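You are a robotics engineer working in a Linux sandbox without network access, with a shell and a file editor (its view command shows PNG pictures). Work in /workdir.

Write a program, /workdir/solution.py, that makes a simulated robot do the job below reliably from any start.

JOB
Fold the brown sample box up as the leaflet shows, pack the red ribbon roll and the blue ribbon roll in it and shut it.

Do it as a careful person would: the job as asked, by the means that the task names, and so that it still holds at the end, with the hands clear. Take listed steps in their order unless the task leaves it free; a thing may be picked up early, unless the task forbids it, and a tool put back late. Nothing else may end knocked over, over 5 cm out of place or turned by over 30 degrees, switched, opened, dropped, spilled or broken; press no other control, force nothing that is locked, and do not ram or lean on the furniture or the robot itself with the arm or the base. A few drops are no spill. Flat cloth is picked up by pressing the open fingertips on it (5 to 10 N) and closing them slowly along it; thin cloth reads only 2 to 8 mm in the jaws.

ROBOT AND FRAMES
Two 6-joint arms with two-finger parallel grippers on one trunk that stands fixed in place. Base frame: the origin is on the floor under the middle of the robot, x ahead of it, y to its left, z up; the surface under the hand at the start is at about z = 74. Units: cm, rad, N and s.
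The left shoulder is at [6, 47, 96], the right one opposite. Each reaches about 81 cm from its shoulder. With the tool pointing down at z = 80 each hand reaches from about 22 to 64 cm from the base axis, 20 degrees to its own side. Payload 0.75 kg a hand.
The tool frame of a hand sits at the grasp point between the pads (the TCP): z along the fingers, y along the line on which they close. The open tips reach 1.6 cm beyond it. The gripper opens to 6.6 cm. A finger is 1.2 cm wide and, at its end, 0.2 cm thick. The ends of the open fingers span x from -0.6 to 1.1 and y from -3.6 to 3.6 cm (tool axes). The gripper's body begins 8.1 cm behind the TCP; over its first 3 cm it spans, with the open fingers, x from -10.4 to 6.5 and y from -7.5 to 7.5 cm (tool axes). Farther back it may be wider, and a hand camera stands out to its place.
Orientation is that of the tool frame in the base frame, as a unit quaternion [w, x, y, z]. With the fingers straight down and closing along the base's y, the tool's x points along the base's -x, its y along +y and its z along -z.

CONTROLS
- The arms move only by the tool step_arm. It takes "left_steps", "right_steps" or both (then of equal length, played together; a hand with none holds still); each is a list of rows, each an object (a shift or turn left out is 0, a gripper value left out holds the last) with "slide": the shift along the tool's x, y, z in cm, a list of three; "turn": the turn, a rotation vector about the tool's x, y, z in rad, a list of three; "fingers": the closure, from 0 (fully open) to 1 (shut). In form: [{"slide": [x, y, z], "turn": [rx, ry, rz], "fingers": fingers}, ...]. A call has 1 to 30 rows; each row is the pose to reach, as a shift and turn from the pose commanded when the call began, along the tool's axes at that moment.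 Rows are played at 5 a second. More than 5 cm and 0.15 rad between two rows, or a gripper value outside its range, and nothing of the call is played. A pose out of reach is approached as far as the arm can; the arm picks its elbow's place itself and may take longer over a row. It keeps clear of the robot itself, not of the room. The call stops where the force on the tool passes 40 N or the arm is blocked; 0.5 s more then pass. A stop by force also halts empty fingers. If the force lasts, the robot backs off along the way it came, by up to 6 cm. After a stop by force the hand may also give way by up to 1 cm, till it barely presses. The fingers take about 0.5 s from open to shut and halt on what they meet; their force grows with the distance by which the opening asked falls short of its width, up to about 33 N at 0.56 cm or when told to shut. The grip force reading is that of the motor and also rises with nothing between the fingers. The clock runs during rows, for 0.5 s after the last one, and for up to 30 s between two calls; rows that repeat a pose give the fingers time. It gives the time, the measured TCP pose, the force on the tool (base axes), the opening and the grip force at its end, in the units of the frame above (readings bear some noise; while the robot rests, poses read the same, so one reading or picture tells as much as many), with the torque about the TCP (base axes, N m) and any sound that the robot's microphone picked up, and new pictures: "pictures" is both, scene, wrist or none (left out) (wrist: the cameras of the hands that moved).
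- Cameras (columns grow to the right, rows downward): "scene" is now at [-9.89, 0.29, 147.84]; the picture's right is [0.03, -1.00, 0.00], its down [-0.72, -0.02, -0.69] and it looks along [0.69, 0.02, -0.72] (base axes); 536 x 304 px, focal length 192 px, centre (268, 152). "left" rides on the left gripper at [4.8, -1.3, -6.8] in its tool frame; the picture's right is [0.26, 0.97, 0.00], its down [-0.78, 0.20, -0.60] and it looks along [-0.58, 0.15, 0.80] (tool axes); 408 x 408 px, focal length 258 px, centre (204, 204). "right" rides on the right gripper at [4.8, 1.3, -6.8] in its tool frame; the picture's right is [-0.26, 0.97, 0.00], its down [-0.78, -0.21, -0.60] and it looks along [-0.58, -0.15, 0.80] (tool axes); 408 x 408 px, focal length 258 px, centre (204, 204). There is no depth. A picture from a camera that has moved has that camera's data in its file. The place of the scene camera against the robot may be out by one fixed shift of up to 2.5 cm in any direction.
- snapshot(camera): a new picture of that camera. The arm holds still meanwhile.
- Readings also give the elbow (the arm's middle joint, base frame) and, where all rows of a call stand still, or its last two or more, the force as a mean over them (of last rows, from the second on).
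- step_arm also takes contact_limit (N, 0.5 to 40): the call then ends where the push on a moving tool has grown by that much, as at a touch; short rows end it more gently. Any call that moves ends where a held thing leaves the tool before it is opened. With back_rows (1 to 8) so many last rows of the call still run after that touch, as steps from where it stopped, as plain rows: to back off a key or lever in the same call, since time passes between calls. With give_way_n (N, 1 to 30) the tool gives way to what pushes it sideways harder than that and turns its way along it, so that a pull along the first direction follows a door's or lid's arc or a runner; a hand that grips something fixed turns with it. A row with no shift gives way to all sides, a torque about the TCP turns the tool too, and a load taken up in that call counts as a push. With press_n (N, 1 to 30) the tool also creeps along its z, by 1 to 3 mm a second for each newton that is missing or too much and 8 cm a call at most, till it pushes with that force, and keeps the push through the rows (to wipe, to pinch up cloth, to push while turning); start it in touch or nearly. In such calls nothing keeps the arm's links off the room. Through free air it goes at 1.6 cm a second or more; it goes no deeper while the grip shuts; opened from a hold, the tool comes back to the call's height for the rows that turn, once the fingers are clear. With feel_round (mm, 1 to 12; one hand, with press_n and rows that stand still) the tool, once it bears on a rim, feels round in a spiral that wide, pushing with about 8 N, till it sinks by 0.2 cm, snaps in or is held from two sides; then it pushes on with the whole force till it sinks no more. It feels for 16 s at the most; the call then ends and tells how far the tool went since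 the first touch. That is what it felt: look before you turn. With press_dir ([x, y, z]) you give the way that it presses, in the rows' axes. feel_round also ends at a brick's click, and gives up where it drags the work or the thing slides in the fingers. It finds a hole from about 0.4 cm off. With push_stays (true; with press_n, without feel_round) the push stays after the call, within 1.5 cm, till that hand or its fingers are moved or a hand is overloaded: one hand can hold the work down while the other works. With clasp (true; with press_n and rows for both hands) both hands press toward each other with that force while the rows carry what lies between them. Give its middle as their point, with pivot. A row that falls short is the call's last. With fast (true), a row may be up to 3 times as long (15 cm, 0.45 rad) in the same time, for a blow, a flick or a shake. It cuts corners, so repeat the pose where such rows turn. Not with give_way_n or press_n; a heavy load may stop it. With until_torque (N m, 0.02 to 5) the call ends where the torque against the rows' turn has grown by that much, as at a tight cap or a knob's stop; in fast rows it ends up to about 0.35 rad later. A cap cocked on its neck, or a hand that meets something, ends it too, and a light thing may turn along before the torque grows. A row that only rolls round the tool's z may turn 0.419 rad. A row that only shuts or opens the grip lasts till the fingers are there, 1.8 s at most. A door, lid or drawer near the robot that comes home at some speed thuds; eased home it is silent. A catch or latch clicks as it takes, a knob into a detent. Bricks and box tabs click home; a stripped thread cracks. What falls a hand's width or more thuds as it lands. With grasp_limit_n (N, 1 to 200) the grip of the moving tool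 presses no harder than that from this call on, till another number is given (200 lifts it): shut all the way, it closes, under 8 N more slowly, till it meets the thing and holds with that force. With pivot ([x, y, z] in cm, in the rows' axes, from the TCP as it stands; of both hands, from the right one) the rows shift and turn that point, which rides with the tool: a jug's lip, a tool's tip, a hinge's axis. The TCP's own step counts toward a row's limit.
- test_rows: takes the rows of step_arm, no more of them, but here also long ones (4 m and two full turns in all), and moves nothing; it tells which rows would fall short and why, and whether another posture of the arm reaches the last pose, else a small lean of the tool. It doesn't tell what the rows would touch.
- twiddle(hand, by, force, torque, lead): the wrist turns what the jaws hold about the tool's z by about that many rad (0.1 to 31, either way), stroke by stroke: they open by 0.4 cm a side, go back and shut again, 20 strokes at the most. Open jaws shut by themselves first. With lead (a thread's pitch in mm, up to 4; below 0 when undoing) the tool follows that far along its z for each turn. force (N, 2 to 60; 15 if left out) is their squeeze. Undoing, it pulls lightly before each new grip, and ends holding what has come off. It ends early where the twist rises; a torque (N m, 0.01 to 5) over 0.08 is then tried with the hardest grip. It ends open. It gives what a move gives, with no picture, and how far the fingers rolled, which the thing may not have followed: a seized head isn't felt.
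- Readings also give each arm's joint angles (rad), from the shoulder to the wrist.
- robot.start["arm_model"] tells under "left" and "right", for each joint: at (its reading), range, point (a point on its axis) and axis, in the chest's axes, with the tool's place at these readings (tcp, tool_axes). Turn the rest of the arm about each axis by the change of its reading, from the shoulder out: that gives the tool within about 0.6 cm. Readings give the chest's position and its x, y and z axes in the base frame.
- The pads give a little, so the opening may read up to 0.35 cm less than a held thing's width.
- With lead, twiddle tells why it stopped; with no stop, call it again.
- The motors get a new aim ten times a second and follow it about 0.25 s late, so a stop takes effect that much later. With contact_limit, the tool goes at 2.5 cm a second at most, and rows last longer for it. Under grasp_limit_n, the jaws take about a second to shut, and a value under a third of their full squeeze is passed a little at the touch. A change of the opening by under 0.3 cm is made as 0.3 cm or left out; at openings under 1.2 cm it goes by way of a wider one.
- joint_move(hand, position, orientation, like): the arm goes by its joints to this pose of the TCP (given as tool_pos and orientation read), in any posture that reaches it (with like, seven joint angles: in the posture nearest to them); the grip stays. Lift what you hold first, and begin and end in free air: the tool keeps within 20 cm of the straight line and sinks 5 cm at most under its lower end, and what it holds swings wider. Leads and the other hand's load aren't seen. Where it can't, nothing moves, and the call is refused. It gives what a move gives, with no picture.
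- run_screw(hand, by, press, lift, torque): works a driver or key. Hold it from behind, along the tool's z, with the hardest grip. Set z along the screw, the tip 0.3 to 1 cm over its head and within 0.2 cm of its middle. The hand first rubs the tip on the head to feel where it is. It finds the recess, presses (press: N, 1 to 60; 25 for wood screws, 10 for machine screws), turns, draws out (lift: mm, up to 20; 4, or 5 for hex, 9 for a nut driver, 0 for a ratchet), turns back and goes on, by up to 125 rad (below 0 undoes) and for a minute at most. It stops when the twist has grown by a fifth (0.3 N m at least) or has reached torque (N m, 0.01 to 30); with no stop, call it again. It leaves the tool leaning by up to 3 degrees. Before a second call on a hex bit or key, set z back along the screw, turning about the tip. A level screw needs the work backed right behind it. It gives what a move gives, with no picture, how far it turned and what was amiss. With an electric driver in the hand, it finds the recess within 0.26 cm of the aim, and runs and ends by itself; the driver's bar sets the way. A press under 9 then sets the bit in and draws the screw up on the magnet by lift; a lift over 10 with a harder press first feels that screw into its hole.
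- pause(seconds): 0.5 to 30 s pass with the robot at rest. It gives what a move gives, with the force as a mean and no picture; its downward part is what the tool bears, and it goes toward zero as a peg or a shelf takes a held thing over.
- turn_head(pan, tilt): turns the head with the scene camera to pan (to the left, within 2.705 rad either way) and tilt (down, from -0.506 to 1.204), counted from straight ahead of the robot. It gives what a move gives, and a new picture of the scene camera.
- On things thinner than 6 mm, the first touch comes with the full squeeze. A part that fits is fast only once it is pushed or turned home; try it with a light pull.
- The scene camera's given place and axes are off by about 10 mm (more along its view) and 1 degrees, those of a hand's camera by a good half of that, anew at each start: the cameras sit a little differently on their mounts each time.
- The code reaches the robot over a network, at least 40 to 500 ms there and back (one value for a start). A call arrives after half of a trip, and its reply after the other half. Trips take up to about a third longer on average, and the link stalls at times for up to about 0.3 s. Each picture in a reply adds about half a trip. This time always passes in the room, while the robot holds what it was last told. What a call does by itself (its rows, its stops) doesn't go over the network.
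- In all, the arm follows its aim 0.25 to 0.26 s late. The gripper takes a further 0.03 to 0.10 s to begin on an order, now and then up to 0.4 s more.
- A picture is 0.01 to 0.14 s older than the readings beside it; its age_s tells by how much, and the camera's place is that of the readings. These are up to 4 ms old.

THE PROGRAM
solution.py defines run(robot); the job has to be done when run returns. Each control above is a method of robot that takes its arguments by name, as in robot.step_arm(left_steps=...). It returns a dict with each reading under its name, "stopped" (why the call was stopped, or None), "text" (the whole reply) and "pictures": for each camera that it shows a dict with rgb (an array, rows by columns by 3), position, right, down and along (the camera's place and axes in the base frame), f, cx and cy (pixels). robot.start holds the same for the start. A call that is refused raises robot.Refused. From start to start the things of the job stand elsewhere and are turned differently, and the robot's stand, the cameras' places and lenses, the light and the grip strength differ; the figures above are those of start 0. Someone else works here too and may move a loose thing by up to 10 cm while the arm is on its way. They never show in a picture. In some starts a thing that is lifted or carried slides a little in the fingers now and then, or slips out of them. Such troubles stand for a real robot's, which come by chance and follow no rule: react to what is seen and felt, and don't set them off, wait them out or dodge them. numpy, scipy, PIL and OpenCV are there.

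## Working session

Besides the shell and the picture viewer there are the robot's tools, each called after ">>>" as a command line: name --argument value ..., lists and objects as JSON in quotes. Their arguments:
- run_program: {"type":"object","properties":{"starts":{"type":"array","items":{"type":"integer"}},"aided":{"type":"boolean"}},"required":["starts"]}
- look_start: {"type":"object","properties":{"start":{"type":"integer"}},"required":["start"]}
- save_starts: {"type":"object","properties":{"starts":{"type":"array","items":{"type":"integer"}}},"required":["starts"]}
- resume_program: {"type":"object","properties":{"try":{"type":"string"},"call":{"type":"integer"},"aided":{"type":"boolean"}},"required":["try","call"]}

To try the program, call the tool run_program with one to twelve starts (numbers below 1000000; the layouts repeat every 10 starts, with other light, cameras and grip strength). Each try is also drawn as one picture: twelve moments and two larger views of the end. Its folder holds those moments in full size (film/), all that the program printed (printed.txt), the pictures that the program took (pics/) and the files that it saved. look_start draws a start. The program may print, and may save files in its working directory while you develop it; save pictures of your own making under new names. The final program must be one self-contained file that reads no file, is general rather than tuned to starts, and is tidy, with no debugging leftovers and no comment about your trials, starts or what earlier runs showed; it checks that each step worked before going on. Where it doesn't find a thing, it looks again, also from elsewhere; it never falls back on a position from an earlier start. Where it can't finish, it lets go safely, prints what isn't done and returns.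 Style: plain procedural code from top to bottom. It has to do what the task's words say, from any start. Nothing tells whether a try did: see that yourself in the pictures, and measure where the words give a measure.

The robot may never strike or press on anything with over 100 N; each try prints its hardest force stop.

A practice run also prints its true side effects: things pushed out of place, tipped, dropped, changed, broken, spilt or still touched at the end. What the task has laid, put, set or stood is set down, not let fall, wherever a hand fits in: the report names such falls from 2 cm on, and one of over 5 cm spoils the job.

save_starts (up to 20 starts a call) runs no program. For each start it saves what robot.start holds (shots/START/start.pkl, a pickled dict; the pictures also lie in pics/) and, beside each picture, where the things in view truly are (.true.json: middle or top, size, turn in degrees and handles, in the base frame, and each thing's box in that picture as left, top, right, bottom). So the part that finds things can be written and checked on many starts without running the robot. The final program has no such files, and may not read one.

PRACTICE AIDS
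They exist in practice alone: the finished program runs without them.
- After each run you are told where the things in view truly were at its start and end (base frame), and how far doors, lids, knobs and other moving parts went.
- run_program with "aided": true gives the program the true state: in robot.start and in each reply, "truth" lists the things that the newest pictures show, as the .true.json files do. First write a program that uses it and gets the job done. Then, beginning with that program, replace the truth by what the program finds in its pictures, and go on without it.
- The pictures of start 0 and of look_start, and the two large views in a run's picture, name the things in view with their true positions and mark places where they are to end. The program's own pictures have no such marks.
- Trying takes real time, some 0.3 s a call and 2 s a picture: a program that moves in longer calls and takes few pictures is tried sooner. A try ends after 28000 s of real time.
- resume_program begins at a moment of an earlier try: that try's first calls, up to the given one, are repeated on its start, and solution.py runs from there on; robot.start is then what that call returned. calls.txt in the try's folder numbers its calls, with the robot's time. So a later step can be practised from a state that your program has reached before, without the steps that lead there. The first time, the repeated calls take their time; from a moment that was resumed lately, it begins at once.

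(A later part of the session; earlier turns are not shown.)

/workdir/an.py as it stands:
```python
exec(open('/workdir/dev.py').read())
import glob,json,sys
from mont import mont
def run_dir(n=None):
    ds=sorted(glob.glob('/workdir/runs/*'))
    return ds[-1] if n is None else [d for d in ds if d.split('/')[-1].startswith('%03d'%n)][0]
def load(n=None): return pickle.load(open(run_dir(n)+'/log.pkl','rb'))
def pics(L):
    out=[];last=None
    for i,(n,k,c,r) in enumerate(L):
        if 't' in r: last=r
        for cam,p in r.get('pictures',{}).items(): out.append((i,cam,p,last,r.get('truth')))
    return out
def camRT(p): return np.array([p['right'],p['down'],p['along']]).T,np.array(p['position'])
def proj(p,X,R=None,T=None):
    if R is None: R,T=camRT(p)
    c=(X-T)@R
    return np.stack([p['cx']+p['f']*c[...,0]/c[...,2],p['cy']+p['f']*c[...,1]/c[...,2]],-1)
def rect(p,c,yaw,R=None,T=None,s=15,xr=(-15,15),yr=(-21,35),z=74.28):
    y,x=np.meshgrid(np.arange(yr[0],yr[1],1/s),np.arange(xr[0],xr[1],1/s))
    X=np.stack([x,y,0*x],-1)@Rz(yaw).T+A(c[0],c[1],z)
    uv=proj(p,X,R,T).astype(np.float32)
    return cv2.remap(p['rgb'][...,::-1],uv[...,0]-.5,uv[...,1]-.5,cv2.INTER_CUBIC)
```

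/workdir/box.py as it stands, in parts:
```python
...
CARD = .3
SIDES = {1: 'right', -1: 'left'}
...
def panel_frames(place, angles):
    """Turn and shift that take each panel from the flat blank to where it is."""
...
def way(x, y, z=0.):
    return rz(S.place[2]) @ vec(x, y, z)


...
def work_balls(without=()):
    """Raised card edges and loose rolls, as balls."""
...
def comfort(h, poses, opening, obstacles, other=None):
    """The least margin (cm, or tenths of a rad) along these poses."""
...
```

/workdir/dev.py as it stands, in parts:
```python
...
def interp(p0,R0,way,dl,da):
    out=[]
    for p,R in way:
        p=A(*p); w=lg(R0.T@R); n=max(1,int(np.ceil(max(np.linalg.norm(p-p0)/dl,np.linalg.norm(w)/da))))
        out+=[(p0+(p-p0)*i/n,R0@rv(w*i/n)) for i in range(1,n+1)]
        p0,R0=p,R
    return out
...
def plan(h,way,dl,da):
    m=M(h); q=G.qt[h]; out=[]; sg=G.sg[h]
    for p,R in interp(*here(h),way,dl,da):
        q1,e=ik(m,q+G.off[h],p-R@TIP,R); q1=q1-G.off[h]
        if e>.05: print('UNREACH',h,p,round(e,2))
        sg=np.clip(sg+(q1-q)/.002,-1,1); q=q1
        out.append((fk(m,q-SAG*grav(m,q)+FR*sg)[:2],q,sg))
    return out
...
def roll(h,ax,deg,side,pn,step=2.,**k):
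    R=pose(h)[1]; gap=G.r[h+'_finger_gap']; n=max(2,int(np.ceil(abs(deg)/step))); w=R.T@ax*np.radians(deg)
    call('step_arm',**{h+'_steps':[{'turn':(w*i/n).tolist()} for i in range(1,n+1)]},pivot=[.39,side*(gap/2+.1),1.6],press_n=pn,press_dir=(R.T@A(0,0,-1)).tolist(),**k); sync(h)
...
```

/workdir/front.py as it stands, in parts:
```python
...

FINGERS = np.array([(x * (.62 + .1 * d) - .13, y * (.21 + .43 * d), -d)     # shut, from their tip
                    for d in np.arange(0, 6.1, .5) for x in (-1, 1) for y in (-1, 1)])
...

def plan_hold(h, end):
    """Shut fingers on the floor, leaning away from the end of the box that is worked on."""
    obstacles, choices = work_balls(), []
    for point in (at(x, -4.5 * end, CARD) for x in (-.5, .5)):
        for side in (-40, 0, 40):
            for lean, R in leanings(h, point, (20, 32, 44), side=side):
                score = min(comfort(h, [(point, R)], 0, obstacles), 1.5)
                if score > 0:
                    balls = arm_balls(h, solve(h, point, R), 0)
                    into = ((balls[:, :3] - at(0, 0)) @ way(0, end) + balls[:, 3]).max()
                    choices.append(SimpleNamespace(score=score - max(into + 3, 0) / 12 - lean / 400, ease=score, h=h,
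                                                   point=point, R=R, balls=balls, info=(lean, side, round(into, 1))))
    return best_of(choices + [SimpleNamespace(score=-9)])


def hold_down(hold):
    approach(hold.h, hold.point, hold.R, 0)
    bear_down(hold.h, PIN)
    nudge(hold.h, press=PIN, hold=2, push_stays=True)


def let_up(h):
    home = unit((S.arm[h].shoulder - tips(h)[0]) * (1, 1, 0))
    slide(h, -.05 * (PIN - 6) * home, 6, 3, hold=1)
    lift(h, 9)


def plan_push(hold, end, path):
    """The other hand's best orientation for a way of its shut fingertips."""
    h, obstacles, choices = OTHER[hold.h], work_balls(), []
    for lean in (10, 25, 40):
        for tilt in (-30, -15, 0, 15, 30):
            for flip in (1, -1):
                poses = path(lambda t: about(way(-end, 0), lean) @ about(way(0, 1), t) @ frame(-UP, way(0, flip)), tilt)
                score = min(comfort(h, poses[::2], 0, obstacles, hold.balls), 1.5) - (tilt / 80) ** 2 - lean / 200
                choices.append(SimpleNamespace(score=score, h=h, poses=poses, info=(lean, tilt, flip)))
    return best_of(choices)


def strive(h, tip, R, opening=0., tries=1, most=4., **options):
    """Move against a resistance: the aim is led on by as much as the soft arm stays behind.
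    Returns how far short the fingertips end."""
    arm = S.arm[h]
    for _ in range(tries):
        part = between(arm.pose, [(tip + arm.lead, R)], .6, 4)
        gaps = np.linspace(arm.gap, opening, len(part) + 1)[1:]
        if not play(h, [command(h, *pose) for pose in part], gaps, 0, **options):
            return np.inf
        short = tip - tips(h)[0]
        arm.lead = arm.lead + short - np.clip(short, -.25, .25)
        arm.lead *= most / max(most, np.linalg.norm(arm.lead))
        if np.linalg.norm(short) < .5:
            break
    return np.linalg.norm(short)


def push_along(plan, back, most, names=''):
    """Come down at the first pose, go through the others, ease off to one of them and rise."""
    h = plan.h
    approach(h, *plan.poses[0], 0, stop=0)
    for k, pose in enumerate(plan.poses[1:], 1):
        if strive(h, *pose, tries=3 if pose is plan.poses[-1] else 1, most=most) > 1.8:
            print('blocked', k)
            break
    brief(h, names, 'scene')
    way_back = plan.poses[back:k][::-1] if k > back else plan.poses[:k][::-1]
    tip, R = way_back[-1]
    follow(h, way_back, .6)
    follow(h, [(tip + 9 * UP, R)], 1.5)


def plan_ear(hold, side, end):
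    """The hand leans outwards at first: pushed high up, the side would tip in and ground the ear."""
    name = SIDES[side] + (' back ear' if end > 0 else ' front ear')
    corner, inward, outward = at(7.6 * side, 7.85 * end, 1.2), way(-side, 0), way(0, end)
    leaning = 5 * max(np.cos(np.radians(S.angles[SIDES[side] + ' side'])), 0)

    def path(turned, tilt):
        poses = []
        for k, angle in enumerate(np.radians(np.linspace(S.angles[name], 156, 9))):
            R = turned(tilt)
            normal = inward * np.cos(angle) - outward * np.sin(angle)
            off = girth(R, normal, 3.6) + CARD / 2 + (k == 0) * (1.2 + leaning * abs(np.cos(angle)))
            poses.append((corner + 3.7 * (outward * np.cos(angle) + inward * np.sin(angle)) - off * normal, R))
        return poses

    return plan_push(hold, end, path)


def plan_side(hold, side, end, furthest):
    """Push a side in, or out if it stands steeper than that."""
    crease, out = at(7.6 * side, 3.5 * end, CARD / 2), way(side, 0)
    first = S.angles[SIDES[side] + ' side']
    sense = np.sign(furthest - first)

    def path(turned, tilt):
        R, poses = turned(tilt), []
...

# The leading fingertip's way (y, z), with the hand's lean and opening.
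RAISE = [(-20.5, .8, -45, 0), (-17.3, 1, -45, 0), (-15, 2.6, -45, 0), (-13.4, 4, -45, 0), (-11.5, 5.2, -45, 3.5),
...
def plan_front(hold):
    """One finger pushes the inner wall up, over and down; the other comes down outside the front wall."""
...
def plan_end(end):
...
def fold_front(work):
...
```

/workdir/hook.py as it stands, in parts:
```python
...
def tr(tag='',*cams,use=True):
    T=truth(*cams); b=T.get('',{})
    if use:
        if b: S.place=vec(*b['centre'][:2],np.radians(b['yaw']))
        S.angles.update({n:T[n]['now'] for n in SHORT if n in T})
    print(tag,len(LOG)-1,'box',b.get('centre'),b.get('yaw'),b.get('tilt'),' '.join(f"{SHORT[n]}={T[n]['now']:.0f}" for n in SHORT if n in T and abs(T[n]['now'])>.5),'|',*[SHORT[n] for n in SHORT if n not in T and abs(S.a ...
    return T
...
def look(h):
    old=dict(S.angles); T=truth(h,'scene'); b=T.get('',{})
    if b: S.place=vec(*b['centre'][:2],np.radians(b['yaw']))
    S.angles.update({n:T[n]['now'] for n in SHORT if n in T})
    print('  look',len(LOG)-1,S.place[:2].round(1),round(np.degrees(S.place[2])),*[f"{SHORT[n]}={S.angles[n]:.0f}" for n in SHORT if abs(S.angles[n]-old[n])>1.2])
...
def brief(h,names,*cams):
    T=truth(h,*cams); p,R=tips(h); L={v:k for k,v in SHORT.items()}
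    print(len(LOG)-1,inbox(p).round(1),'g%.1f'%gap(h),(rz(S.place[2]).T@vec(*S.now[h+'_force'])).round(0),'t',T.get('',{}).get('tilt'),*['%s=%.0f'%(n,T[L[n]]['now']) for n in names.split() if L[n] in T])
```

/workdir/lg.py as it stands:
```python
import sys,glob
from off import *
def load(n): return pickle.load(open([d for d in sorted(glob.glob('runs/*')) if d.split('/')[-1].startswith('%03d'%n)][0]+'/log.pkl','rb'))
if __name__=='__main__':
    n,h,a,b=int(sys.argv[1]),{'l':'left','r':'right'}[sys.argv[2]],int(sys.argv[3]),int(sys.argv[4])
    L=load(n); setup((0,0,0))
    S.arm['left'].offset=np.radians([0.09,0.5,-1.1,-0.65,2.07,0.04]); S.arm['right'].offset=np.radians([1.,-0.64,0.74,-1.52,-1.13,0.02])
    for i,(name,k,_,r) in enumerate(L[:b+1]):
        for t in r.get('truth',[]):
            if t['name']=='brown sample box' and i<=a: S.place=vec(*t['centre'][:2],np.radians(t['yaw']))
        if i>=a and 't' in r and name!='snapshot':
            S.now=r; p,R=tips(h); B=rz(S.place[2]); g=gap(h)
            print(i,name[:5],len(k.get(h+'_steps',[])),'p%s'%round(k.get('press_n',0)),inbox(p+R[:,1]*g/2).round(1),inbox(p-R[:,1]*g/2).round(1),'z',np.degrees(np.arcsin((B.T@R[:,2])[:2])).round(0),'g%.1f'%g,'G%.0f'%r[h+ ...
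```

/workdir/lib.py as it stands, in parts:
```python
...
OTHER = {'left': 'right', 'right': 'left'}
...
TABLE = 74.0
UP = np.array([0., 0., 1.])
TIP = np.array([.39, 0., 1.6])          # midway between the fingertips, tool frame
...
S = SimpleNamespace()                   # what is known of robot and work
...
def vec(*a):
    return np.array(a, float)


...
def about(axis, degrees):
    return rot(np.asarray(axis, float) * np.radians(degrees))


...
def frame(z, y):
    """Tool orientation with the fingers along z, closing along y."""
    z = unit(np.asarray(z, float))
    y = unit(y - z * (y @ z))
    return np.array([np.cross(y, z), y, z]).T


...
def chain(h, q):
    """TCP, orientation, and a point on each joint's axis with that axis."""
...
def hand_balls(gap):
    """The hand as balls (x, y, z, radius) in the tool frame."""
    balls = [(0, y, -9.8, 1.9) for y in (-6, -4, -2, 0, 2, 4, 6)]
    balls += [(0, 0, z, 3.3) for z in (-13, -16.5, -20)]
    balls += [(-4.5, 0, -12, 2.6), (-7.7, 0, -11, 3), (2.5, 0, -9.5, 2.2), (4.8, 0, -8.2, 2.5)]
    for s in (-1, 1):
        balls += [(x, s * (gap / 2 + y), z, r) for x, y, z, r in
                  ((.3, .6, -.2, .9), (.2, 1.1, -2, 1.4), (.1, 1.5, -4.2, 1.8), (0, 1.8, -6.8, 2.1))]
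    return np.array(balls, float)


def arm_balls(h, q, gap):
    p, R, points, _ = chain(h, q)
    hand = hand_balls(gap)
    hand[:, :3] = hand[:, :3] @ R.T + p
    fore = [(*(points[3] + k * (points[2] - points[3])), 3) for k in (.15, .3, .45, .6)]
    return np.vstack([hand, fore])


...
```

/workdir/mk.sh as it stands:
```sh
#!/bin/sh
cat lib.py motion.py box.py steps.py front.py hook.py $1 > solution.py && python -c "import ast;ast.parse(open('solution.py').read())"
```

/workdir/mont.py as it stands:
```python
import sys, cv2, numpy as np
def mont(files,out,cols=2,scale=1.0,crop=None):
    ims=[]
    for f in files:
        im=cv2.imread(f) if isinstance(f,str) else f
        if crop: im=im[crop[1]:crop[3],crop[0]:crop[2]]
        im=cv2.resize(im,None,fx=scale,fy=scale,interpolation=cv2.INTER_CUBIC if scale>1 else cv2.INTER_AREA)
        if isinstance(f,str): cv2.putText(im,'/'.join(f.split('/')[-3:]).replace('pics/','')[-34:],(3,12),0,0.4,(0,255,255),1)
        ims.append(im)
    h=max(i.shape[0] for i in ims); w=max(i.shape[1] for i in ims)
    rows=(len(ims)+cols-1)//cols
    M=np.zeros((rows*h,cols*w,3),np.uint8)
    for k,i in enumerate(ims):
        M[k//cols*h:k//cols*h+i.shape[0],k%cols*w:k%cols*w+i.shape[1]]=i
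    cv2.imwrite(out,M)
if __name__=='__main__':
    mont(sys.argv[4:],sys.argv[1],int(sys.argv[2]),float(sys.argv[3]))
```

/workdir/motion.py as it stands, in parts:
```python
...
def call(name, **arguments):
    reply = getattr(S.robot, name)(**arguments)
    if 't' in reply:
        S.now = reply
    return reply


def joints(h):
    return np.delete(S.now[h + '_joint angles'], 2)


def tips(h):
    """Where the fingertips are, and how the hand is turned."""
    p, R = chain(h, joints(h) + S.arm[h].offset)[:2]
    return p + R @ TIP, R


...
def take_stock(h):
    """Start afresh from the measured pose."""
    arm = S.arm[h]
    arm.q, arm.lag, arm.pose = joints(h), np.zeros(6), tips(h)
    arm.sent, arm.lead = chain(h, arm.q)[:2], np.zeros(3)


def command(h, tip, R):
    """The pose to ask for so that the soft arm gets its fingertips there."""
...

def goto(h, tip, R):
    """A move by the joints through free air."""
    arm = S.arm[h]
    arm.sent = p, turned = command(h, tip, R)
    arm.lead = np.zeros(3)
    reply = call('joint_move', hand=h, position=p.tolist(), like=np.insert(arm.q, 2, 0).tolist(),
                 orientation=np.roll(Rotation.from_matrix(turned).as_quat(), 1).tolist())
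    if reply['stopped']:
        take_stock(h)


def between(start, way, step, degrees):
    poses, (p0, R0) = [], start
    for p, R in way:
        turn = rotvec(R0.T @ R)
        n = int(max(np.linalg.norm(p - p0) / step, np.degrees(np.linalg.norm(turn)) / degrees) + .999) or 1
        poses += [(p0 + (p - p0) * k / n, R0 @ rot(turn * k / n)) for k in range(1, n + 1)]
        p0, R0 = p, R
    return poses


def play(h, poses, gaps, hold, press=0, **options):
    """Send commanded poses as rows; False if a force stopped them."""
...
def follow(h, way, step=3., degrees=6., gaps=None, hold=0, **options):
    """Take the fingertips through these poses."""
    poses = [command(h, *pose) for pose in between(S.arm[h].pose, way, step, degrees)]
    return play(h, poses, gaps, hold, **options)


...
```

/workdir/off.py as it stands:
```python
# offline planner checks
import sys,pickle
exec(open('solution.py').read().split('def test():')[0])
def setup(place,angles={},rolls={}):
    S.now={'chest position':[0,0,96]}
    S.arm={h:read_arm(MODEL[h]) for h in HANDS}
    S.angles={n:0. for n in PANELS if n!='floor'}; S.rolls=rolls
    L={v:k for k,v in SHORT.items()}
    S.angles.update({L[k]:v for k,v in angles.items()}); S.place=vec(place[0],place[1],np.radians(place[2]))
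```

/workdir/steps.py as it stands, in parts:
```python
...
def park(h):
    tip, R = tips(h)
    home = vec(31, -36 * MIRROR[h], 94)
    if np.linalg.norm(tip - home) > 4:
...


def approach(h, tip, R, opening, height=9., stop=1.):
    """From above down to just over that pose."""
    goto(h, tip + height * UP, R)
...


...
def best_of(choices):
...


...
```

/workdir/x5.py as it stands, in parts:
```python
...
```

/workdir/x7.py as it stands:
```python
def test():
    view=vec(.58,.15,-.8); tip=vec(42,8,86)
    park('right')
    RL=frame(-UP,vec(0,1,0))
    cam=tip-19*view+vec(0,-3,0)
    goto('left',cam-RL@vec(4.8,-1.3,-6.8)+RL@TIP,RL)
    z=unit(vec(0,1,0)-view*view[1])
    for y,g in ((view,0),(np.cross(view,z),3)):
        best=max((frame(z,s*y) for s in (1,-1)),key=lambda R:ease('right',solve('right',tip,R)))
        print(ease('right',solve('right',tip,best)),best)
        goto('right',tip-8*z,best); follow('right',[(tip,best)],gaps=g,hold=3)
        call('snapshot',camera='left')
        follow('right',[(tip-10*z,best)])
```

>>> run_program --starts '[1]' --aided true

```text
start 1: the program crashed; ended at 4 s after 3 calls; force stops 0; side effects: none; picture: runs/045_start1/film.png
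truly, at the start (base frame, cm): brown sample box middle [45.9, 3.9, 74.1], turned -178.0 degrees; ribbon roll middle [35.3, 30.0, 74.9], turned -91.0 degrees; brown sample box inside top [45.9, 3.8, 74.3], turned -178.0 degrees; ribbon roll middle [47.2, 32.2, 74.9], turned -73.0 degrees; brown sample box right front ear middle [35.4, 14.3, 74.1], turned to -0.0 degrees (shut 90.0, open 0.0); brown sample box inner wall middle [45.3, 20.1, 74.1], turned to 0.0 degrees (shut 90.0, open 0.0); brown sample box wall top middle [45.4, 17.3, 74.1], turned to -0.0 degrees (shut 90.0, open 0.0); brown sample box front wall middle [45.5, 14.6, 74.1], turned to -0.0 degrees (shut 90.0, open 0.0); brown sample box lid flap middle [47.2, -26.4, 74.1], turned to 0.0 degrees (shut 90.0, open 0.0); brown sample box right side middle [35.8, 3.5, 74.1], turned to -0.0 degrees (shut 90.0, open 0.0); brown sample box left front ear middle [55.6, 15.1, 74.1], turned to -0.0 degrees (shut 90.0, open 0.0); loom cam middle [45.8, -99.5, 74.6], turned 25.0 degrees
truly, at the end (base frame, cm): brown sample box middle [45.9, 3.9, 74.1], turned -178.0 degrees; ribbon roll middle [35.3, 30.0, 74.9], turned -91.0 degrees; brown sample box inside top [45.9, 3.8, 74.3], turned -178.0 degrees; ribbon roll middle [47.2, 32.2, 74.9], turned -73.0 degrees; brown sample box right side middle [35.8, 3.5, 74.1], turned to -0.0 degrees (shut 90.0, open 0.0); brown sample box right back ear middle [36.3, -7.0, 74.1], turned to 0.0 degrees (shut 90.0, open 0.0); brown sample box right front ear middle [35.4, 14.3, 74.1], turned to -0.0 degrees (shut 90.0, open 0.0); brown sample box back wall middle [46.4, -6.7, 74.1], turned to -0.0 degrees (shut 90.0, open 0.0); brown sample box front wall middle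 [45.5, 14.6, 74.1], turned to -0.0 degrees (shut 90.0, open 0.0); brown sample box wall top middle [45.4, 17.3, 74.1], turned to -0.0 degrees (shut 90.0, open 0.0); brown sample box inner wall middle [45.3, 20.1, 74.1], turned to 0.0 degrees (shut 90.0, open 0.0); brown sample box lid flap middle [47.2, -26.4, 74.1], turned to 0.0 degrees (shut 90.0, open 0.0); brown sample box left side middle [56.0, 4.4, 74.1], turned to -0.0 degrees (shut 90.0, open 0.0); brown sample box right lid wing middle [37.7, -17.5, 74.1], turned to 0.0 degrees (shut 90.0, open 0.0); brown sample box left back ear middle [56.5, -6.2, 74.1], turned to 0.0 degrees (shut 90.0, open 0.0); brown sample box left front ear middle [55.6, 15.1, 74.1], turned to -0.0 degrees (shut 90.0, open 0.0)
truly, parts that move: brown sample box right front ear turns from 90 (shut) to 0 (open) degrees: -0 at the start, -0 to -0 on the way, -0 at the end; brown sample box inner wall turns from 90 (shut) to 0 (open) degrees: 0 at the start, 0 to 0 on the way, 0 at the end; brown sample box wall top turns from 90 (shut) to 0 (open) degrees: -0 at the start, -0 to -0 on the way, -0 at the end; brown sample box front wall turns from 90 (shut) to 0 (open) degrees: -0 at the start, -0 to -0 on the way, -0 at the end; brown sample box lid flap turns from 90 (shut) to 0 (open) degrees: 0 at the start, 0 to 0 on the way, 0 at the end; brown sample box right side turns from 90 (shut) to 0 (open) degrees: -0 at the start, -0 to -0 on the way, -0 at the end; brown sample box left front ear turns from 90 (shut) to 0 (open) degrees: -0 at the start, -0 to -0 on the way, -0 at the end; brown sample box right lid wing turns from 90 (shut) to 0 (open) degrees: 0 at the start, 0 to 0 on the way, 0 at the end
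0.1284297967375918 [[ 0.81  0.58 -0.09]
 [ 0.    0.15  0.99]
 [ 0.59 -0.8   0.12]]
Traceback (most recent call last):
  File "solution.py", line 819, in run
    try: test()
         ~~~~^^
  File "solution.py", line 842, in test
    goto('right',tip-8*z,best); follow('right',[(tip,best)],gaps=g,hold=3)
    ~~~~^^^^^^^^^^^^^^^^^^^^^^
  File "solution.py", line 208, in goto
    reply = call('joint_move', hand=h, position=p.tolist(), like=np.insert(arm.q, 2, 0).tolist(),
  File "solution.py", line 790, in call
    r=_call(name,**k); LOG.append((name,k,{},r))
  File "solution.py", line 160, in call
    reply = getattr(S.robot, name)(**arguments)
Refused: it found no way there; nothing moved
```

```bash
cd /workdir && python - <<'E'
s=open('motion.py').read()
old=s[s.index('def goto('):s.index('def between(')]
new='''def goto(h, tip, R):
    """A move by the joints through free air."""
    arm = S.arm[h]
    first, sent = joints(h), command(h, tip, R)
    arm.lead = np.zeros(3)
    try:
        reply = call('joint_move', hand=h, position=sent[0].tolist(), like=np.insert(arm.q, 2, 0).tolist(),
                     orientation=np.roll(Rotation.from_matrix(sent[1]).as_quat(), 1).tolist())
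    except S.robot.Refused:
        steps = np.linspace(first, arm.q, int(np.abs(arm.q - first).max() / .1) + 2)[1:-1]
        play(h, between(arm.sent, [chain(h, q)[:2] for q in steps] + [sent], 4, 8), None, 1)
        return
    arm.sent = sent
    if reply['stopped']:
        take_stock(h)


'''
open('motion.py','w').write(s.replace(old,new))
E
sed -i 's/tip=vec(42,8,86)/tip=vec(39,7,86)/' x7.py; ./mk.sh x7.py
```

```text
(no output)
```

>>> run_program --starts '[1]'

```text
start 1: the program ran to its end; ended at 19 s after 11 calls; force stops 0; side effects: wj box lid is still touched; picture: runs/046_start1/film.png
truly, at the start (base frame, cm): brown sample box middle [45.9, 3.9, 74.1], turned -178.0 degrees; ribbon roll middle [35.3, 30.0, 74.9], turned -91.0 degrees; brown sample box inside top [45.9, 3.8, 74.3], turned -178.0 degrees; ribbon roll middle [47.2, 32.2, 74.9], turned -73.0 degrees; brown sample box right front ear middle [35.4, 14.3, 74.1], turned to -0.0 degrees (shut 90.0, open 0.0); brown sample box inner wall middle [45.3, 20.1, 74.1], turned to 0.0 degrees (shut 90.0, open 0.0); brown sample box wall top middle [45.4, 17.3, 74.1], turned to -0.0 degrees (shut 90.0, open 0.0); brown sample box front wall middle [45.5, 14.6, 74.1], turned to -0.0 degrees (shut 90.0, open 0.0); brown sample box lid flap middle [47.2, -26.4, 74.1], turned to 0.0 degrees (shut 90.0, open 0.0); brown sample box right side middle [35.8, 3.5, 74.1], turned to -0.0 degrees (shut 90.0, open 0.0); brown sample box left front ear middle [55.6, 15.1, 74.1], turned to -0.0 degrees (shut 90.0, open 0.0); loom cam middle [45.8, -99.5, 74.6], turned 25.0 degrees
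truly, at the end (base frame, cm): brown sample box middle [45.1, 4.0, 74.2], turned -179.0 degrees; ribbon roll middle [34.6, 31.4, 74.9], turned -80.0 degrees; brown sample box inside top [45.1, 3.8, 74.3], turned -179.0 degrees; ribbon roll middle [47.2, 33.1, 74.9], turned -75.0 degrees; brown sample box right back ear middle [35.1, -6.7, 74.2], turned to 0.0 degrees (shut 90.0, open 0.0); brown sample box back wall middle [45.2, -6.6, 74.1], turned to -0.0 degrees (shut 90.0, open 0.0); brown sample box right side middle [35.0, 3.9, 74.2], turned to 0.1 degrees (shut 90.0, open 0.0); brown sample box right lid wing middle [36.2, -17.1, 74.2], turned to 0.4 degrees (shut 90.0, open 0.0); brown sample box lid middle [45.3, -16.7, 74.1], turned to 0.0 degrees (shut 90.0, open 0.0); brown sample box left side middle [55.2, 4.1, 74.2], turned to 0.1 degrees (shut 90.0, open 0.0); brown sample box right front ear middle [34.9, 14.6, 74.2], turned to 0.0 degrees (shut 90.0, open 0.0); brown sample box front wall middle [45.0, 14.6, 74.2], turned to -0.0 degrees (shut 90.0, open 0.0); brown sample box left lid wing middle [54.4, -17.0, 74.2], turned to 0.6 degrees (shut 90.0, open 0.0); brown sample box wall top middle [45.0, 17.4, 74.2], turned to 0.0 degrees (shut 90.0, open 0.0); brown sample box lid flap middle [45.4, -26.4, 74.2], turned to 0.8 degrees (shut 90.0, open 0.0); brown sample box left front ear middle [55.1, 14.8, 74.2], turned to 0.1 degrees (shut 90.0, open 0.0)
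truly, parts that move: brown sample box right front ear turns from 90 (shut) to 0 (open) degrees: -0 at the start, -0 to 0.1 on the way, 0 at the end; brown sample box inner wall turns from 90 (shut) to 0 (open) degrees: 0 at the start, 0 to 0 on the way, 0 at the end; brown sample box wall top turns from 90 (shut) to 0 (open) degrees: -0 at the start, -0 to -0 on the way, 0 at the end; brown sample box front wall turns from 90 (shut) to 0 (open) degrees: -0 at the start, -0 to -0 on the way, -0 at the end; brown sample box lid flap turns from 90 (shut) to 0 (open) degrees: 0 at the start, 0 to 0.8 on the way, 0.8 at the end; brown sample box right side turns from 90 (shut) to 0 (open) degrees: -0 at the start, -0 to 0.1 on the way, 0.1 at the end; brown sample box left front ear turns from 90 (shut) to 0 (open) degrees: -0 at the start, -0 to 0.1 on the way, 0.1 at the end; brown sample box right lid wing turns from 90 (shut) to 0 (open) degrees: 0 at the start, 0 to 0.4 on the way, 0.4 at the end
0.19916777253725249 [[-0.81 -0.58 -0.09]
 [-0.   -0.15  0.99]
 [-0.59  0.8   0.12]]
0.18528745580053552 [[-0.58  0.81 -0.09]
 [-0.15  0.    0.99]
 [ 0.8   0.59  0.12]]
```

```bash
cd /workdir && cat runs/046_start1/calls.txt; ls runs/046_start1/pics runs/046_start1/film; python - <<'E'
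import cv2,glob
from mont import mont
fs=sorted(glob.glob('runs/046_start1/pics/*left.png'))[-2:]
ims=[cv2.resize(cv2.imread(f),None,fx=1.5,fy=1.5,interpolation=cv2.INTER_CUBIC) for f in fs]
mont(ims,'v/a.png',2,1)
E
```

```text
1 1.7 s joint_move
2 3.6 s joint_move
3 9.2 s step_arm
4 11.2 s step_arm
5 11.4 s snapshot
6 13.1 s step_arm
7 15.2 s joint_move
8 17.1 s step_arm
9 17.4 s snapshot
10 19.1 s step_arm
runs/046_start1/film:
00_0s.png
01_0s.png
02_9s.png
03_9s.png
04_9s.png
05_9s.png
06_15s.png
07_15s.png
08_15s.png
09_15s.png
10_19s.png
11_19s.png

runs/046_start1/pics:
000_left.json
000_left.png
000_right.json
000_right.png
000_scene.json
000_scene.png
007_left.json
007_left.png
012_left.json
012_left.png
```

View /workdir/v/a.png

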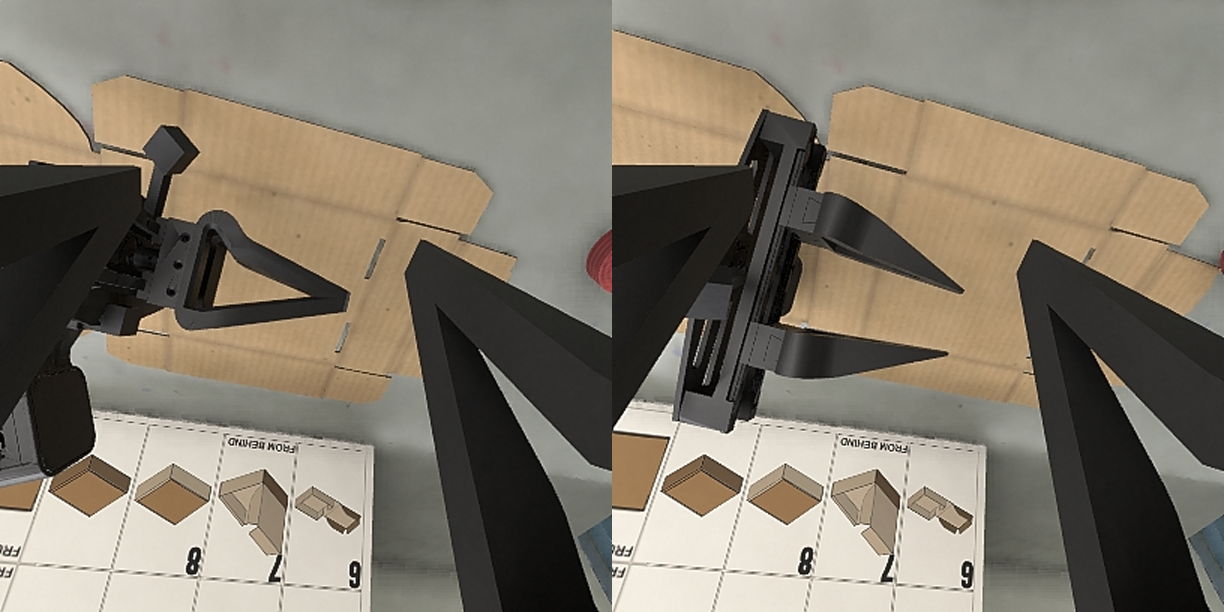

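View /workdir/runs/046_start1/film.png

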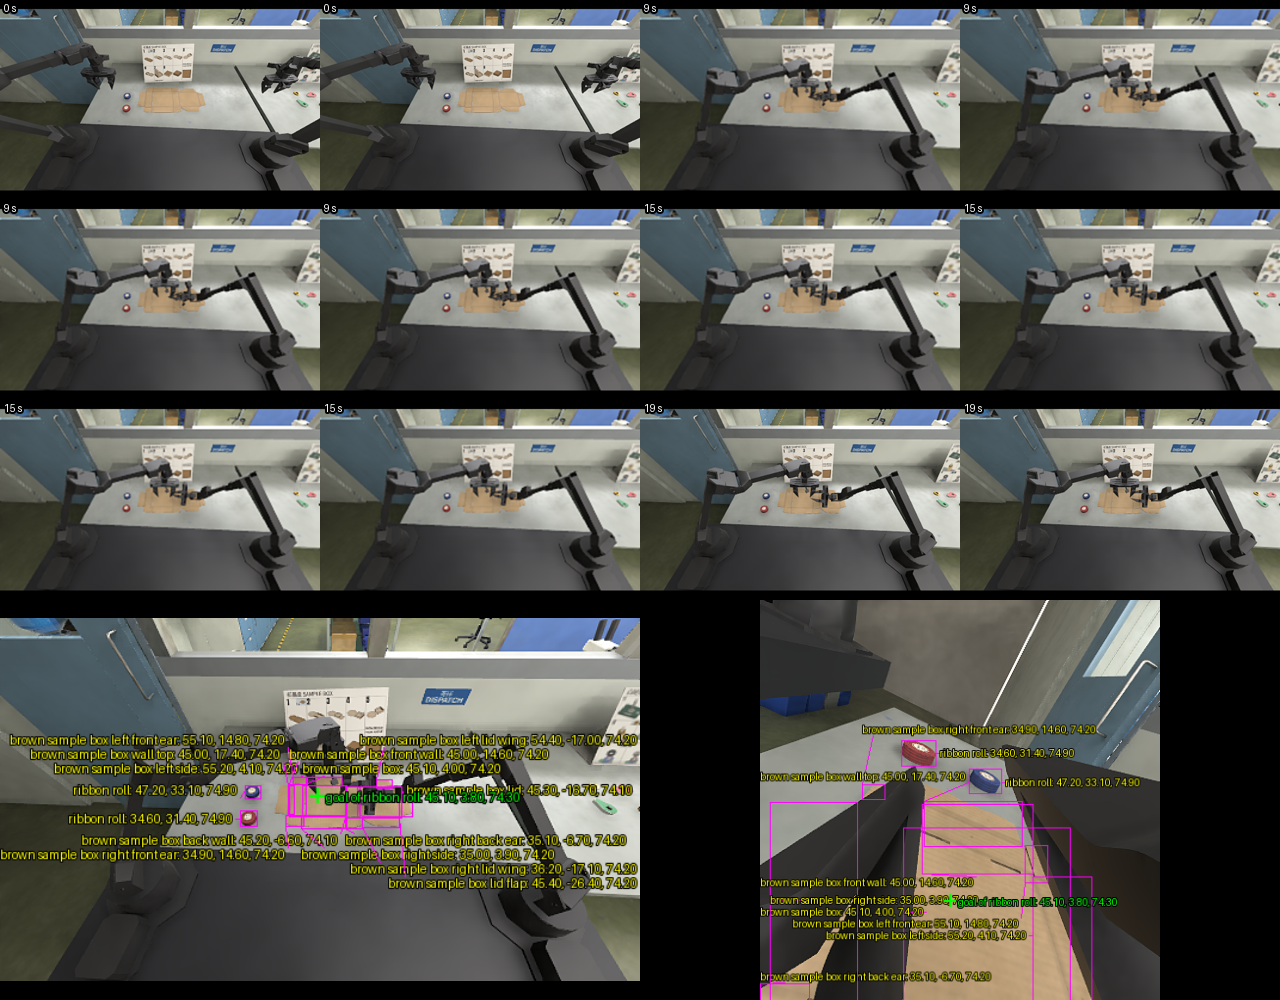

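```bash
cd /workdir && python - <<'E'
from lg import *
L=load(46); setup((0,0,0))
S.arm['left'].offset=np.radians([0.09,0.5,-1.1,-0.65,2.07,0.04]); S.arm['right'].offset=np.radians([1.,-0.64,0.74,-1.52,-1.13,0.02])
def un(i,j,pts,axis):
    S.now=L[j][3]; pic=L[i][3]['pictures']['left']; p,R=tips('right'); p=p-R@TIP
    for u,v in pts:
        d=vec(*pic['along'])+vec(*pic['right'])*(u/1.5-pic['cx'])/pic['f']+vec(*pic['down'])*(v/1.5-pic['cy'])/pic['f']
        o=R.T@(vec(*pic['position'])-p); d=R.T@d
        print((u,v),(o-d*o[axis]/d[axis]).round(2))
un(5,4,[(349,291),(347,310),(300,263),(245,235),(215,210),(270,321),(195,330),(180,320),(168,125),(60,365),(92,445)],1)
un(9,8,[(963-612,291),(947-612,354),(900-612,235),(835-612,194),(790-612,378),(860-612,372),(812-612,244),(790-612,331)],0)
E
```

```text
(349, 291) [1.83 0.   0.07]
(347, 310) [0.88 0.   0.19]
(300, 263) [ 2.65  0.   -2.64]
(245, 235) [ 3.41  0.   -5.65]
(215, 210) [ 4.31  0.   -7.42]
(270, 321) [-0.52  0.   -3.45]
(195, 330) [-1.81  0.   -7.02]
(180, 320) [-1.49  0.   -7.87]
(168, 125) [  7.99   0.   -10.73]
(60, 365) [ -5.05   0.   -13.25]
(92, 445) [ -8.57   0.   -10.74]
(351, 291) [ 0.   -2.52  0.21]
(335, 354) [0.   0.78 0.18]
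(288, 235) [ 0.   -4.54 -3.59]
(223, 194) [ 0.   -5.81 -7.35]
(178, 378) [ 0.    3.86 -7.26]
(248, 372) [ 0.    2.72 -3.89]
(200, 244) [ 0.   -3.02 -7.86]
(178, 331) [ 0.    1.56 -7.85]
```

```bash
cd /workdir && sed -n 1,30p fing.py | cut -c1-220
```

```text
exec(open('/workdir/an.py').read())
from scipy.optimize import least_squares
from scipy.ndimage import map_coordinates
def nominal(h):
    s=1 if h=='left' else -1
    R=np.array([[.26*s,.97,0],[-.78,.2*s,-.6],[-.58,.15*s,.8]]).T; U,_,V=np.linalg.svd(R); return U@V,A(4.8,-1.3*s,-6.8)
# model: xa(+x corner), xb, ya (outer offset of upper line), up dir(dx,dy), low dir(dx,dy), tip dz
def fpts(m,gap):
    X=[];D=[]
    for s in(-1,1):
        a=A(m[0],s*(gap/2+m[2]),1.6); a0=A(m[0],s*gap/2,1.6); b=A(m[1],s*gap/2,1.6+m[7]); u=A(m[3],s*m[4],-1); l=A(m[5],s*m[6],-1)
        for t in np.linspace(.2,2.4,10): X.append(a+u*t); D.append(u*s)
        for t in np.linspace(.25,.75,5): X.append(a0+(b-a0)*t); D.append(-(b-a0)*s)
        for t in np.linspace(.2,4,12): X.append(b+l*t); D.append(-l*s)
    return np.array(X),np.array(D)
def meas(p,R,T,X,D,rng):
    im=p['rgb'].astype(float).sum(2)
    u=proj(p,X,R,T); t=proj(p,X+D*.02,R,T)-u; t/=np.linalg.norm(t,axis=1)[:,None]; n=np.c_[t[:,1],-t[:,0]]
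    s=np.arange(-rng-3,rng+3.1,.5); uv=u[:,None]+n[:,None]*s[None,:,None]-.5
    b=map_coordinates(im,[uv[...,1],uv[...,0]],order=1,cval=np.nan)
    g=np.nan_to_num((b[:,6:]-b[:,:-6])*(b[:,:-6]<200),nan=0); g=g*(1-.3*np.abs(s[3:-3])/rng)
    k=g.argmax(1); r=np.arange(len(k)); w=np.clip(np.nan_to_num(np.diff(b,axis=1))[r[:,None],k[:,None]+np.arange(6)],0,None)+1e-6
    off=(w*(s[k[:,None]+np.arange(6)]+.25)).sum(1)/w.sum(1)
    return g[r,k]>100,u+n*off[:,None],n
def fitm(p,h,m,gap,z0=None,rngs=(40,25,15,8,4,3)):
    R0,T0=nominal(h); X,D=fpts(m,gap); z=np.zeros(6) if z0 is None else z0
    for rng in rngs:
        ok,mm,n=meas(p,rv(z[:3])@R0,T0+z[3:],X,D,rng)
        f=lambda z:np.r_[((proj(p,X[ok],rv(z[:3])@R0,T0+z[3:])-mm[ok])*n[ok]).sum(1),z[:3]/.02*.3,z[3:]/.5*.3]
        o=least_squares(f,z.round(8),loss='cauchy',f_scale=max(.5,rng/5),x_scale='jac'); z=o.x
```

```bash
cd /workdir
python - <<'E'
s=open('lib.py').read()
old=s[s.index("    for s in (-1, 1):\n        balls += [(x, s * (gap"):s.index("    return np.array(balls, float)")]
new='''    for s in (-1, 1):
        balls += [(x, s * (gap / 2 + y), z, r) for x, y, z, r in
                  ((.3, .5, -.2, 1), (.15, .8, -2, 1.55), (-.8, 1.3, -4.2, 1.6), (.8, 1.3, -4.2, 1.6),
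                   (-1.4, 1.7, -6.8, 1.9), (1.1, 1.7, -6.8, 1.9))]
'''
open('lib.py','w').write(s.replace(old,new))
s=open('front.py').read()
a=s.index('FINGERS = '); b=s.index('def plan_hold')
s=s[:a]+'''def finger_points(sides):
    """The edges of the fingers on these sides (+1, -1) of the tool's y, from the middle of the pad's end."""
    return np.array([(x, y * (.21 + .43 * d), -d) for d in np.arange(0, 6.1, .5)
                     for x in (-.49 - .36 * d, .49 + .22 * d) for y in (0, *sides)])


def girth(R, normal, along, extent, sides=(1, -1)):
    """How far the fingers stand out from their tip towards a panel that reaches so far along them."""
    points = finger_points(sides) @ R.T
    return (points[points @ along <= extent] @ normal).max()


def spot(name, angle, x, y):
    """A point of a panel, given on the flat blank, and the panel's axes at that angle."""
    R, p = panel_frames(S.place, {**S.angles, name: angle})[name]
    return p + R @ vec(x, y, CARD / 2), R


'''+s[b:]
a=s.index('def push_along'); b=s.index('# The leading fingertip')
s=s[:a]+'''def push_along(plan, back, most, names=''):
    """Come down at the first pose, go through the others, ease off to one of them and rise."""
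    h = plan.h
    approach(h, *plan.poses[0], plan.gaps[0], stop=0)
    for k in range(1, len(plan.poses)):
        if strive(h, *plan.poses[k], plan.gaps[k], 3 if k == len(plan.poses) - 1 else 1, most) > 1.8:
            print('blocked', k)
            break
        if S.verbose: brief(h, names, 'scene')
    brief(h, names, 'scene')
    for k in range(k - 1, back - 1, -1) if k > back else range(k - 1, -1, -1):
        follow(h, [plan.poses[k]], .8, gaps=plan.gaps[k])
    follow(h, [(plan.poses[k][0] + 9 * UP, plan.poses[k][1])], 1.5)


def plan_ear(hold, side, end):
    """One pad pushes the ear round, low down: pushed high up, the side would tip in and ground it."""
    name = SIDES[side] + (' back ear' if end > 0 else ' front ear')
    h, obstacles, choices = OTHER[hold.h], work_balls(), []
    angles = np.linspace(S.angles[name], 156, 9)
    spots = [spot(name, angle, 8.9 * side, 12.2 * end) for angle in angles]
    for lean in (25, 35, 45):
        for first, last in ((14, -22), (14, -8), (6, -22), (6, -8), (0, -15)):
            for flip in (1, -1):
                poses, gaps, high = [], [], 0
                for k, (point, panel) in enumerate(spots):
                    tilt = np.interp(angles[k], (30, 130), (first, last))
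                    R = about(way(-end, 0), lean) @ about(way(0, side), tilt) @ frame(-UP, way(side * flip, 0))
                    normal, along = panel[:, 2], side * panel[:, 0]
                    off = girth(R, normal, along, 3.5, [flip])
                    high = max(high, (off - girth(R, normal, along, .8, [flip])) * (1 if angles[k] < 60 else .4))
                    opening = np.interp(angles[k], (75, 115), (3, 0))
                    finger = point - normal * (off + CARD / 2 + 1.2 * (k == 0))
                    finger[2] = max(finger[2], TABLE + 1.1)
                    poses.append((finger - flip * R[:, 1] * opening / 2, R))
                    gaps.append(opening)
                score = min(comfort(h, poses[::2], 2, obstacles, hold.balls), 1.5) - high - lean / 400
                choices.append(SimpleNamespace(score=score, h=h, poses=poses, gaps=gaps, info=(lean, first, last, flip, round(high, 1))))
    return best_of(choices)


def plan_side(hold, side, end, furthest):
    """Push a side in, or out if it stands steeper than that."""
    name = SIDES[side] + ' side'
    h, obstacles, choices = OTHER[hold.h], work_balls(), []
    first = S.angles[name]
    spots = [spot(name, angle, 11.2 * side, 3.5 * end)
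             for angle in np.linspace(first, furthest, int(abs(furthest - first) / 14) + 2)]
    for lean in (10, 25, 40):
        for tilt in (-30, -15, 0, 15, 30):
            for flip in (1, -1):
                R, poses = about(way(-end, 0), lean) @ about(way(0, 1), tilt) @ frame(-UP, way(0, flip)), []
                for k, (point, panel) in enumerate(spots):
                    normal = np.sign(furthest - first) * panel[:, 2]
                    off = girth(R, normal, side * panel[:, 0], 1.4) + CARD / 2 + 1.4 * (k == 0)
                    poses.append((point - off * normal, R))
                score = min(comfort(h, poses[::2], 0, obstacles, hold.balls), 1.5) - (tilt / 80) ** 2 - lean / 200
                choices.append(SimpleNamespace(score=score, h=h, poses=poses, gaps=[0] * len(poses), info=(lean, tilt, flip)))
    return best_of(choices)


'''+s[b:]
a=s.index('def plan_push'); b=s.index('def strive')
s=s[:a]+s[b:]
open('front.py','w').write(s)
s=open('hook.py').read()
s=s.replace("LOG=[]\n","LOG=[]; S.verbose=0\n")
open('hook.py','w').write(s)
E
./mk.sh x5.py; cat > o1.py <<'E'
from off import *
import time
for place in [(38.6,-3.2,180),(36,-2,180),(36,0,170),(36,0,190)]:
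    setup(place,dict(LS=84,RS=89,IW=32,RFE=-25,RBE=-25))
    for end in (1,-1):
        t=time.time();p=plan_end(end)
        print(place,end,'%.2f'%p.score,*( (p.hold.h,p.hold.info[:2],'%.1f'%p.hold.ease,[(round(float(q.score),1),*map(float,q.info)) for q in p.parts]) if p.score>-9 else ()),'%.2fs'%(time.time()-t))
E
python o1.py | sed 's/\.0,/,/g; s/\.0)/)/g'
```

```text
(38.6, -3.2, 180) 1 0.59 left (32, -40) 1.5 [(0.6, 35, 6, -22, 1, 0.8), (1.4, 35, 14, -8, -1, 0), (1.4, 10, 0, 1), (1.4, 10, 0, 1)] 0.66s
(38.6, -3.2, 180) -1 0.47 right (32, 40) 1.5 [(0.5, 25, 0, -15, -1, 1), (1.4, 35, 14, -8, 1, 0), (1.4, 10, 0, 1), (1.4, 10, 15, 1), (1.5, 0, -1)] 0.65s
(36, -2, 180) 1 0.02 left (32, -40) 1.5 [(0, 25, 0, -15, 1, 1), (1.4, 35, 14, -8, -1, 0), (1.4, 10, 0, 1), (1.4, 10, 0, 1)] 0.64s
(36, -2, 180) -1 0.15 right (32, 40) 1.5 [(0.1, 25, 0, -15, -1, 1), (1.4, 35, 14, -8, 1, 0), (1.4, 10, 0, 1), (1.4, 10, 0, 1), (1.5, 0, -1)] 0.63s
(36, 0, 170) 1 -0.64 left (32, -40) 1.5 [(-0.6, 25, 14, -22, 1, 0.2), (1.4, 25, 14, -8, 1, 0.1), (1.4, 10, 0, 1), (1.4, 10, 0, 1)] 0.63s
(36, 0, 170) -1 0.60 right (32, 40) 1.5 [(0.6, 35, 6, -22, -1, 0.8), (1.4, 35, 14, -8, 1, 0), (1.4, 10, 0, 1), (1.4, 10, 15, 1), (1.5, 0, -1)] 0.67s
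(36, 0, 190) 1 0.60 left (32, -40) 1.5 [(0.6, 35, 6, -22, 1, 0.8), (1.4, 45, 14, -22, -1, 0), (1.4, 10, 0, 1), (1.4, 25, 0, 1)] 0.69s
(36, 0, 190) -1 -0.64 right (32, 40) 1.5 [(-0.6, 25, 14, -22, -1, 0.2), (1.4, 25, 14, -8, -1, 0.1), (1.4, 10, 0, 1), (1.4, 10, 0, 1), (1.5, 0, -1)] 0.62s
```

```bash
cd /workdir && sed -i 's/for lean in (25, 35, 45):/for lean in (15, 25, 35):/' front.py && ./mk.sh x5.py && sed -i 's/for place in .*/for place in [(38.6,-3.2,180),(41,-2,180),(43,0,180),(45,0,180),(41,0,165),(41,0,195)]:/' o1.py && python o1.py | sed 's/\.0,/,/g; s/\.0)/)/g'
```

```text
(38.6, -3.2, 180) 1 0.68 left (32, -40) 1.5 [(0.7, 15, 6, -8, 1, 0.4), (1.5, 15, 14, -22, 1, 0), (1.4, 10, 0, 1), (1.4, 10, 0, 1)] 0.54s
(38.6, -3.2, 180) -1 0.94 right (32, 40) 1.5 [(0.9, 15, 6, -22, 1, 0.5), (1.5, 15, 14, -22, -1, 0), (1.4, 10, 0, 1), (1.4, 10, 15, 1), (1.5, 0, -1)] 0.53s
(41, -2, 180) 1 0.94 left (32, -40) 1.5 [(0.9, 15, 6, -22, -1, 0.5), (1.5, 15, 14, -22, 1, 0), (1.4, 10, 0, 1), (1.4, 25, 0, 1)] 0.54s
(41, -2, 180) -1 1.00 right (32, 40) 1.5 [(1, 15, 14, -22, 1, 0.1), (1.5, 15, 14, -22, -1, 0), (1.4, 10, 0, 1), (1.4, 10, 15, 1), (1.5, 0, -1)] 0.36s
(43, 0, 180) 1 0.94 left (32, -40) 1.5 [(0.9, 15, 6, -22, -1, 0.5), (1.5, 15, 14, -22, 1, 0), (1.4, 10, 0, 1), (1.3, 25, 15, 1)] 0.47s
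(43, 0, 180) -1 0.94 right (32, 40) 1.5 [(0.9, 15, 6, -22, 1, 0.5), (1.5, 15, 14, -22, -1, 0), (1.4, 10, 0, 1), (1.4, 10, 15, 1), (1.5, 0, -1)] 0.46s
(45, 0, 180) 1 1.04 left (32, -40) 1.5 [(1, 15, 14, -22, -1, 0.1), (1.4, 25, 6, -22, -1, 0), (1.4, 10, 0, 1), (1.3, 25, 15, 1)] 0.47s
(45, 0, 180) -1 1.04 right (32, 40) 1.5 [(1, 15, 14, -22, 1, 0.1), (1.4, 25, 6, -22, 1, 0), (1.4, 10, 0, 1), (1.3, 25, 15, 1), (1.5, 0, -1)] 0.43s
(41, 0, 165) 1 0.66 left (32, -40) 1.5 [(0.7, 15, 14, -8, 1, 0.3), (1.4, 25, 14, -8, 1, 0.1), (1.4, 10, 0, 1), (1.4, 10, 0, 1)] 0.40s
(41, 0, 165) -1 1.00 right (32, 40) 1.5 [(1, 35, 14, -22, -1, 0.4), (1.2, 25, 6, -22, -1, 0), (1.4, 10, 0, 1), (1.3, 25, 15, 1), (1.5, 0, -1)] 0.44s
(41, 0, 195) 1 1.00 left (32, -40) 1.5 [(1, 35, 14, -22, 1, 0.4), (1.2, 25, 6, -22, 1, 0), (1.4, 10, 0, 1), (1.3, 25, 15, -1)] 0.44s
(41, 0, 195) -1 0.66 right (32, 40) 1.5 [(0.7, 15, 14, -8, -1, 0.3), (1.4, 25, 14, -8, -1, 0.1), (1.4, 10, 0, 1), (1.4, 10, 0, 1), (1.5, 0, -1)] 0.43s
```

```bash
cd /workdir && cat > x5.py <<'E'
ALL='LS RS LFE RFE LBE RBE'
def test():
    S.angles.update({'left side':84,'right side':89,'right front ear':-25,'right back ear':-25,'inner wall':32,'left front ear':-9,'left back ear':-9})
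    S.rolls={1:vec(35.3,30),2:vec(47.2,32.2)}
    tr('start','right','scene')
    hold=SimpleNamespace(h='left',balls=arm_balls('left',joints('left'),0)); h='right'
    for side in SIDES:
        S.verbose=side>0
        q=plan_ear(hold,side,1); print(q.info); push_along(q,4,2,ALL); look(h)
    park(h); let_up(hold.h)
    p=plan_end(-1); hold=p.hold; h=OTHER[hold.h]
    print('%.1f'%p.score,hold.h,hold.info)
    park(h); hold_down(hold); look(hold.h)
    for side in SIDES:
        q=plan_ear(hold,side,-1); print(q.info); push_along(q,4,2,ALL); look(h)
    for side in SIDES:
        if S.angles[SIDES[side]+' side']<81:
            q=plan_side(hold,side,-1,95); print(q.info); push_along(q,0,2,ALL); look(h)
    if min(S.angles['left front ear'],S.angles['right front ear'])<60: return
    fold_front(plan_front(hold))
    let_up(hold.h); look(h)
E
./mk.sh x5.py
```

```text
(no output)
```

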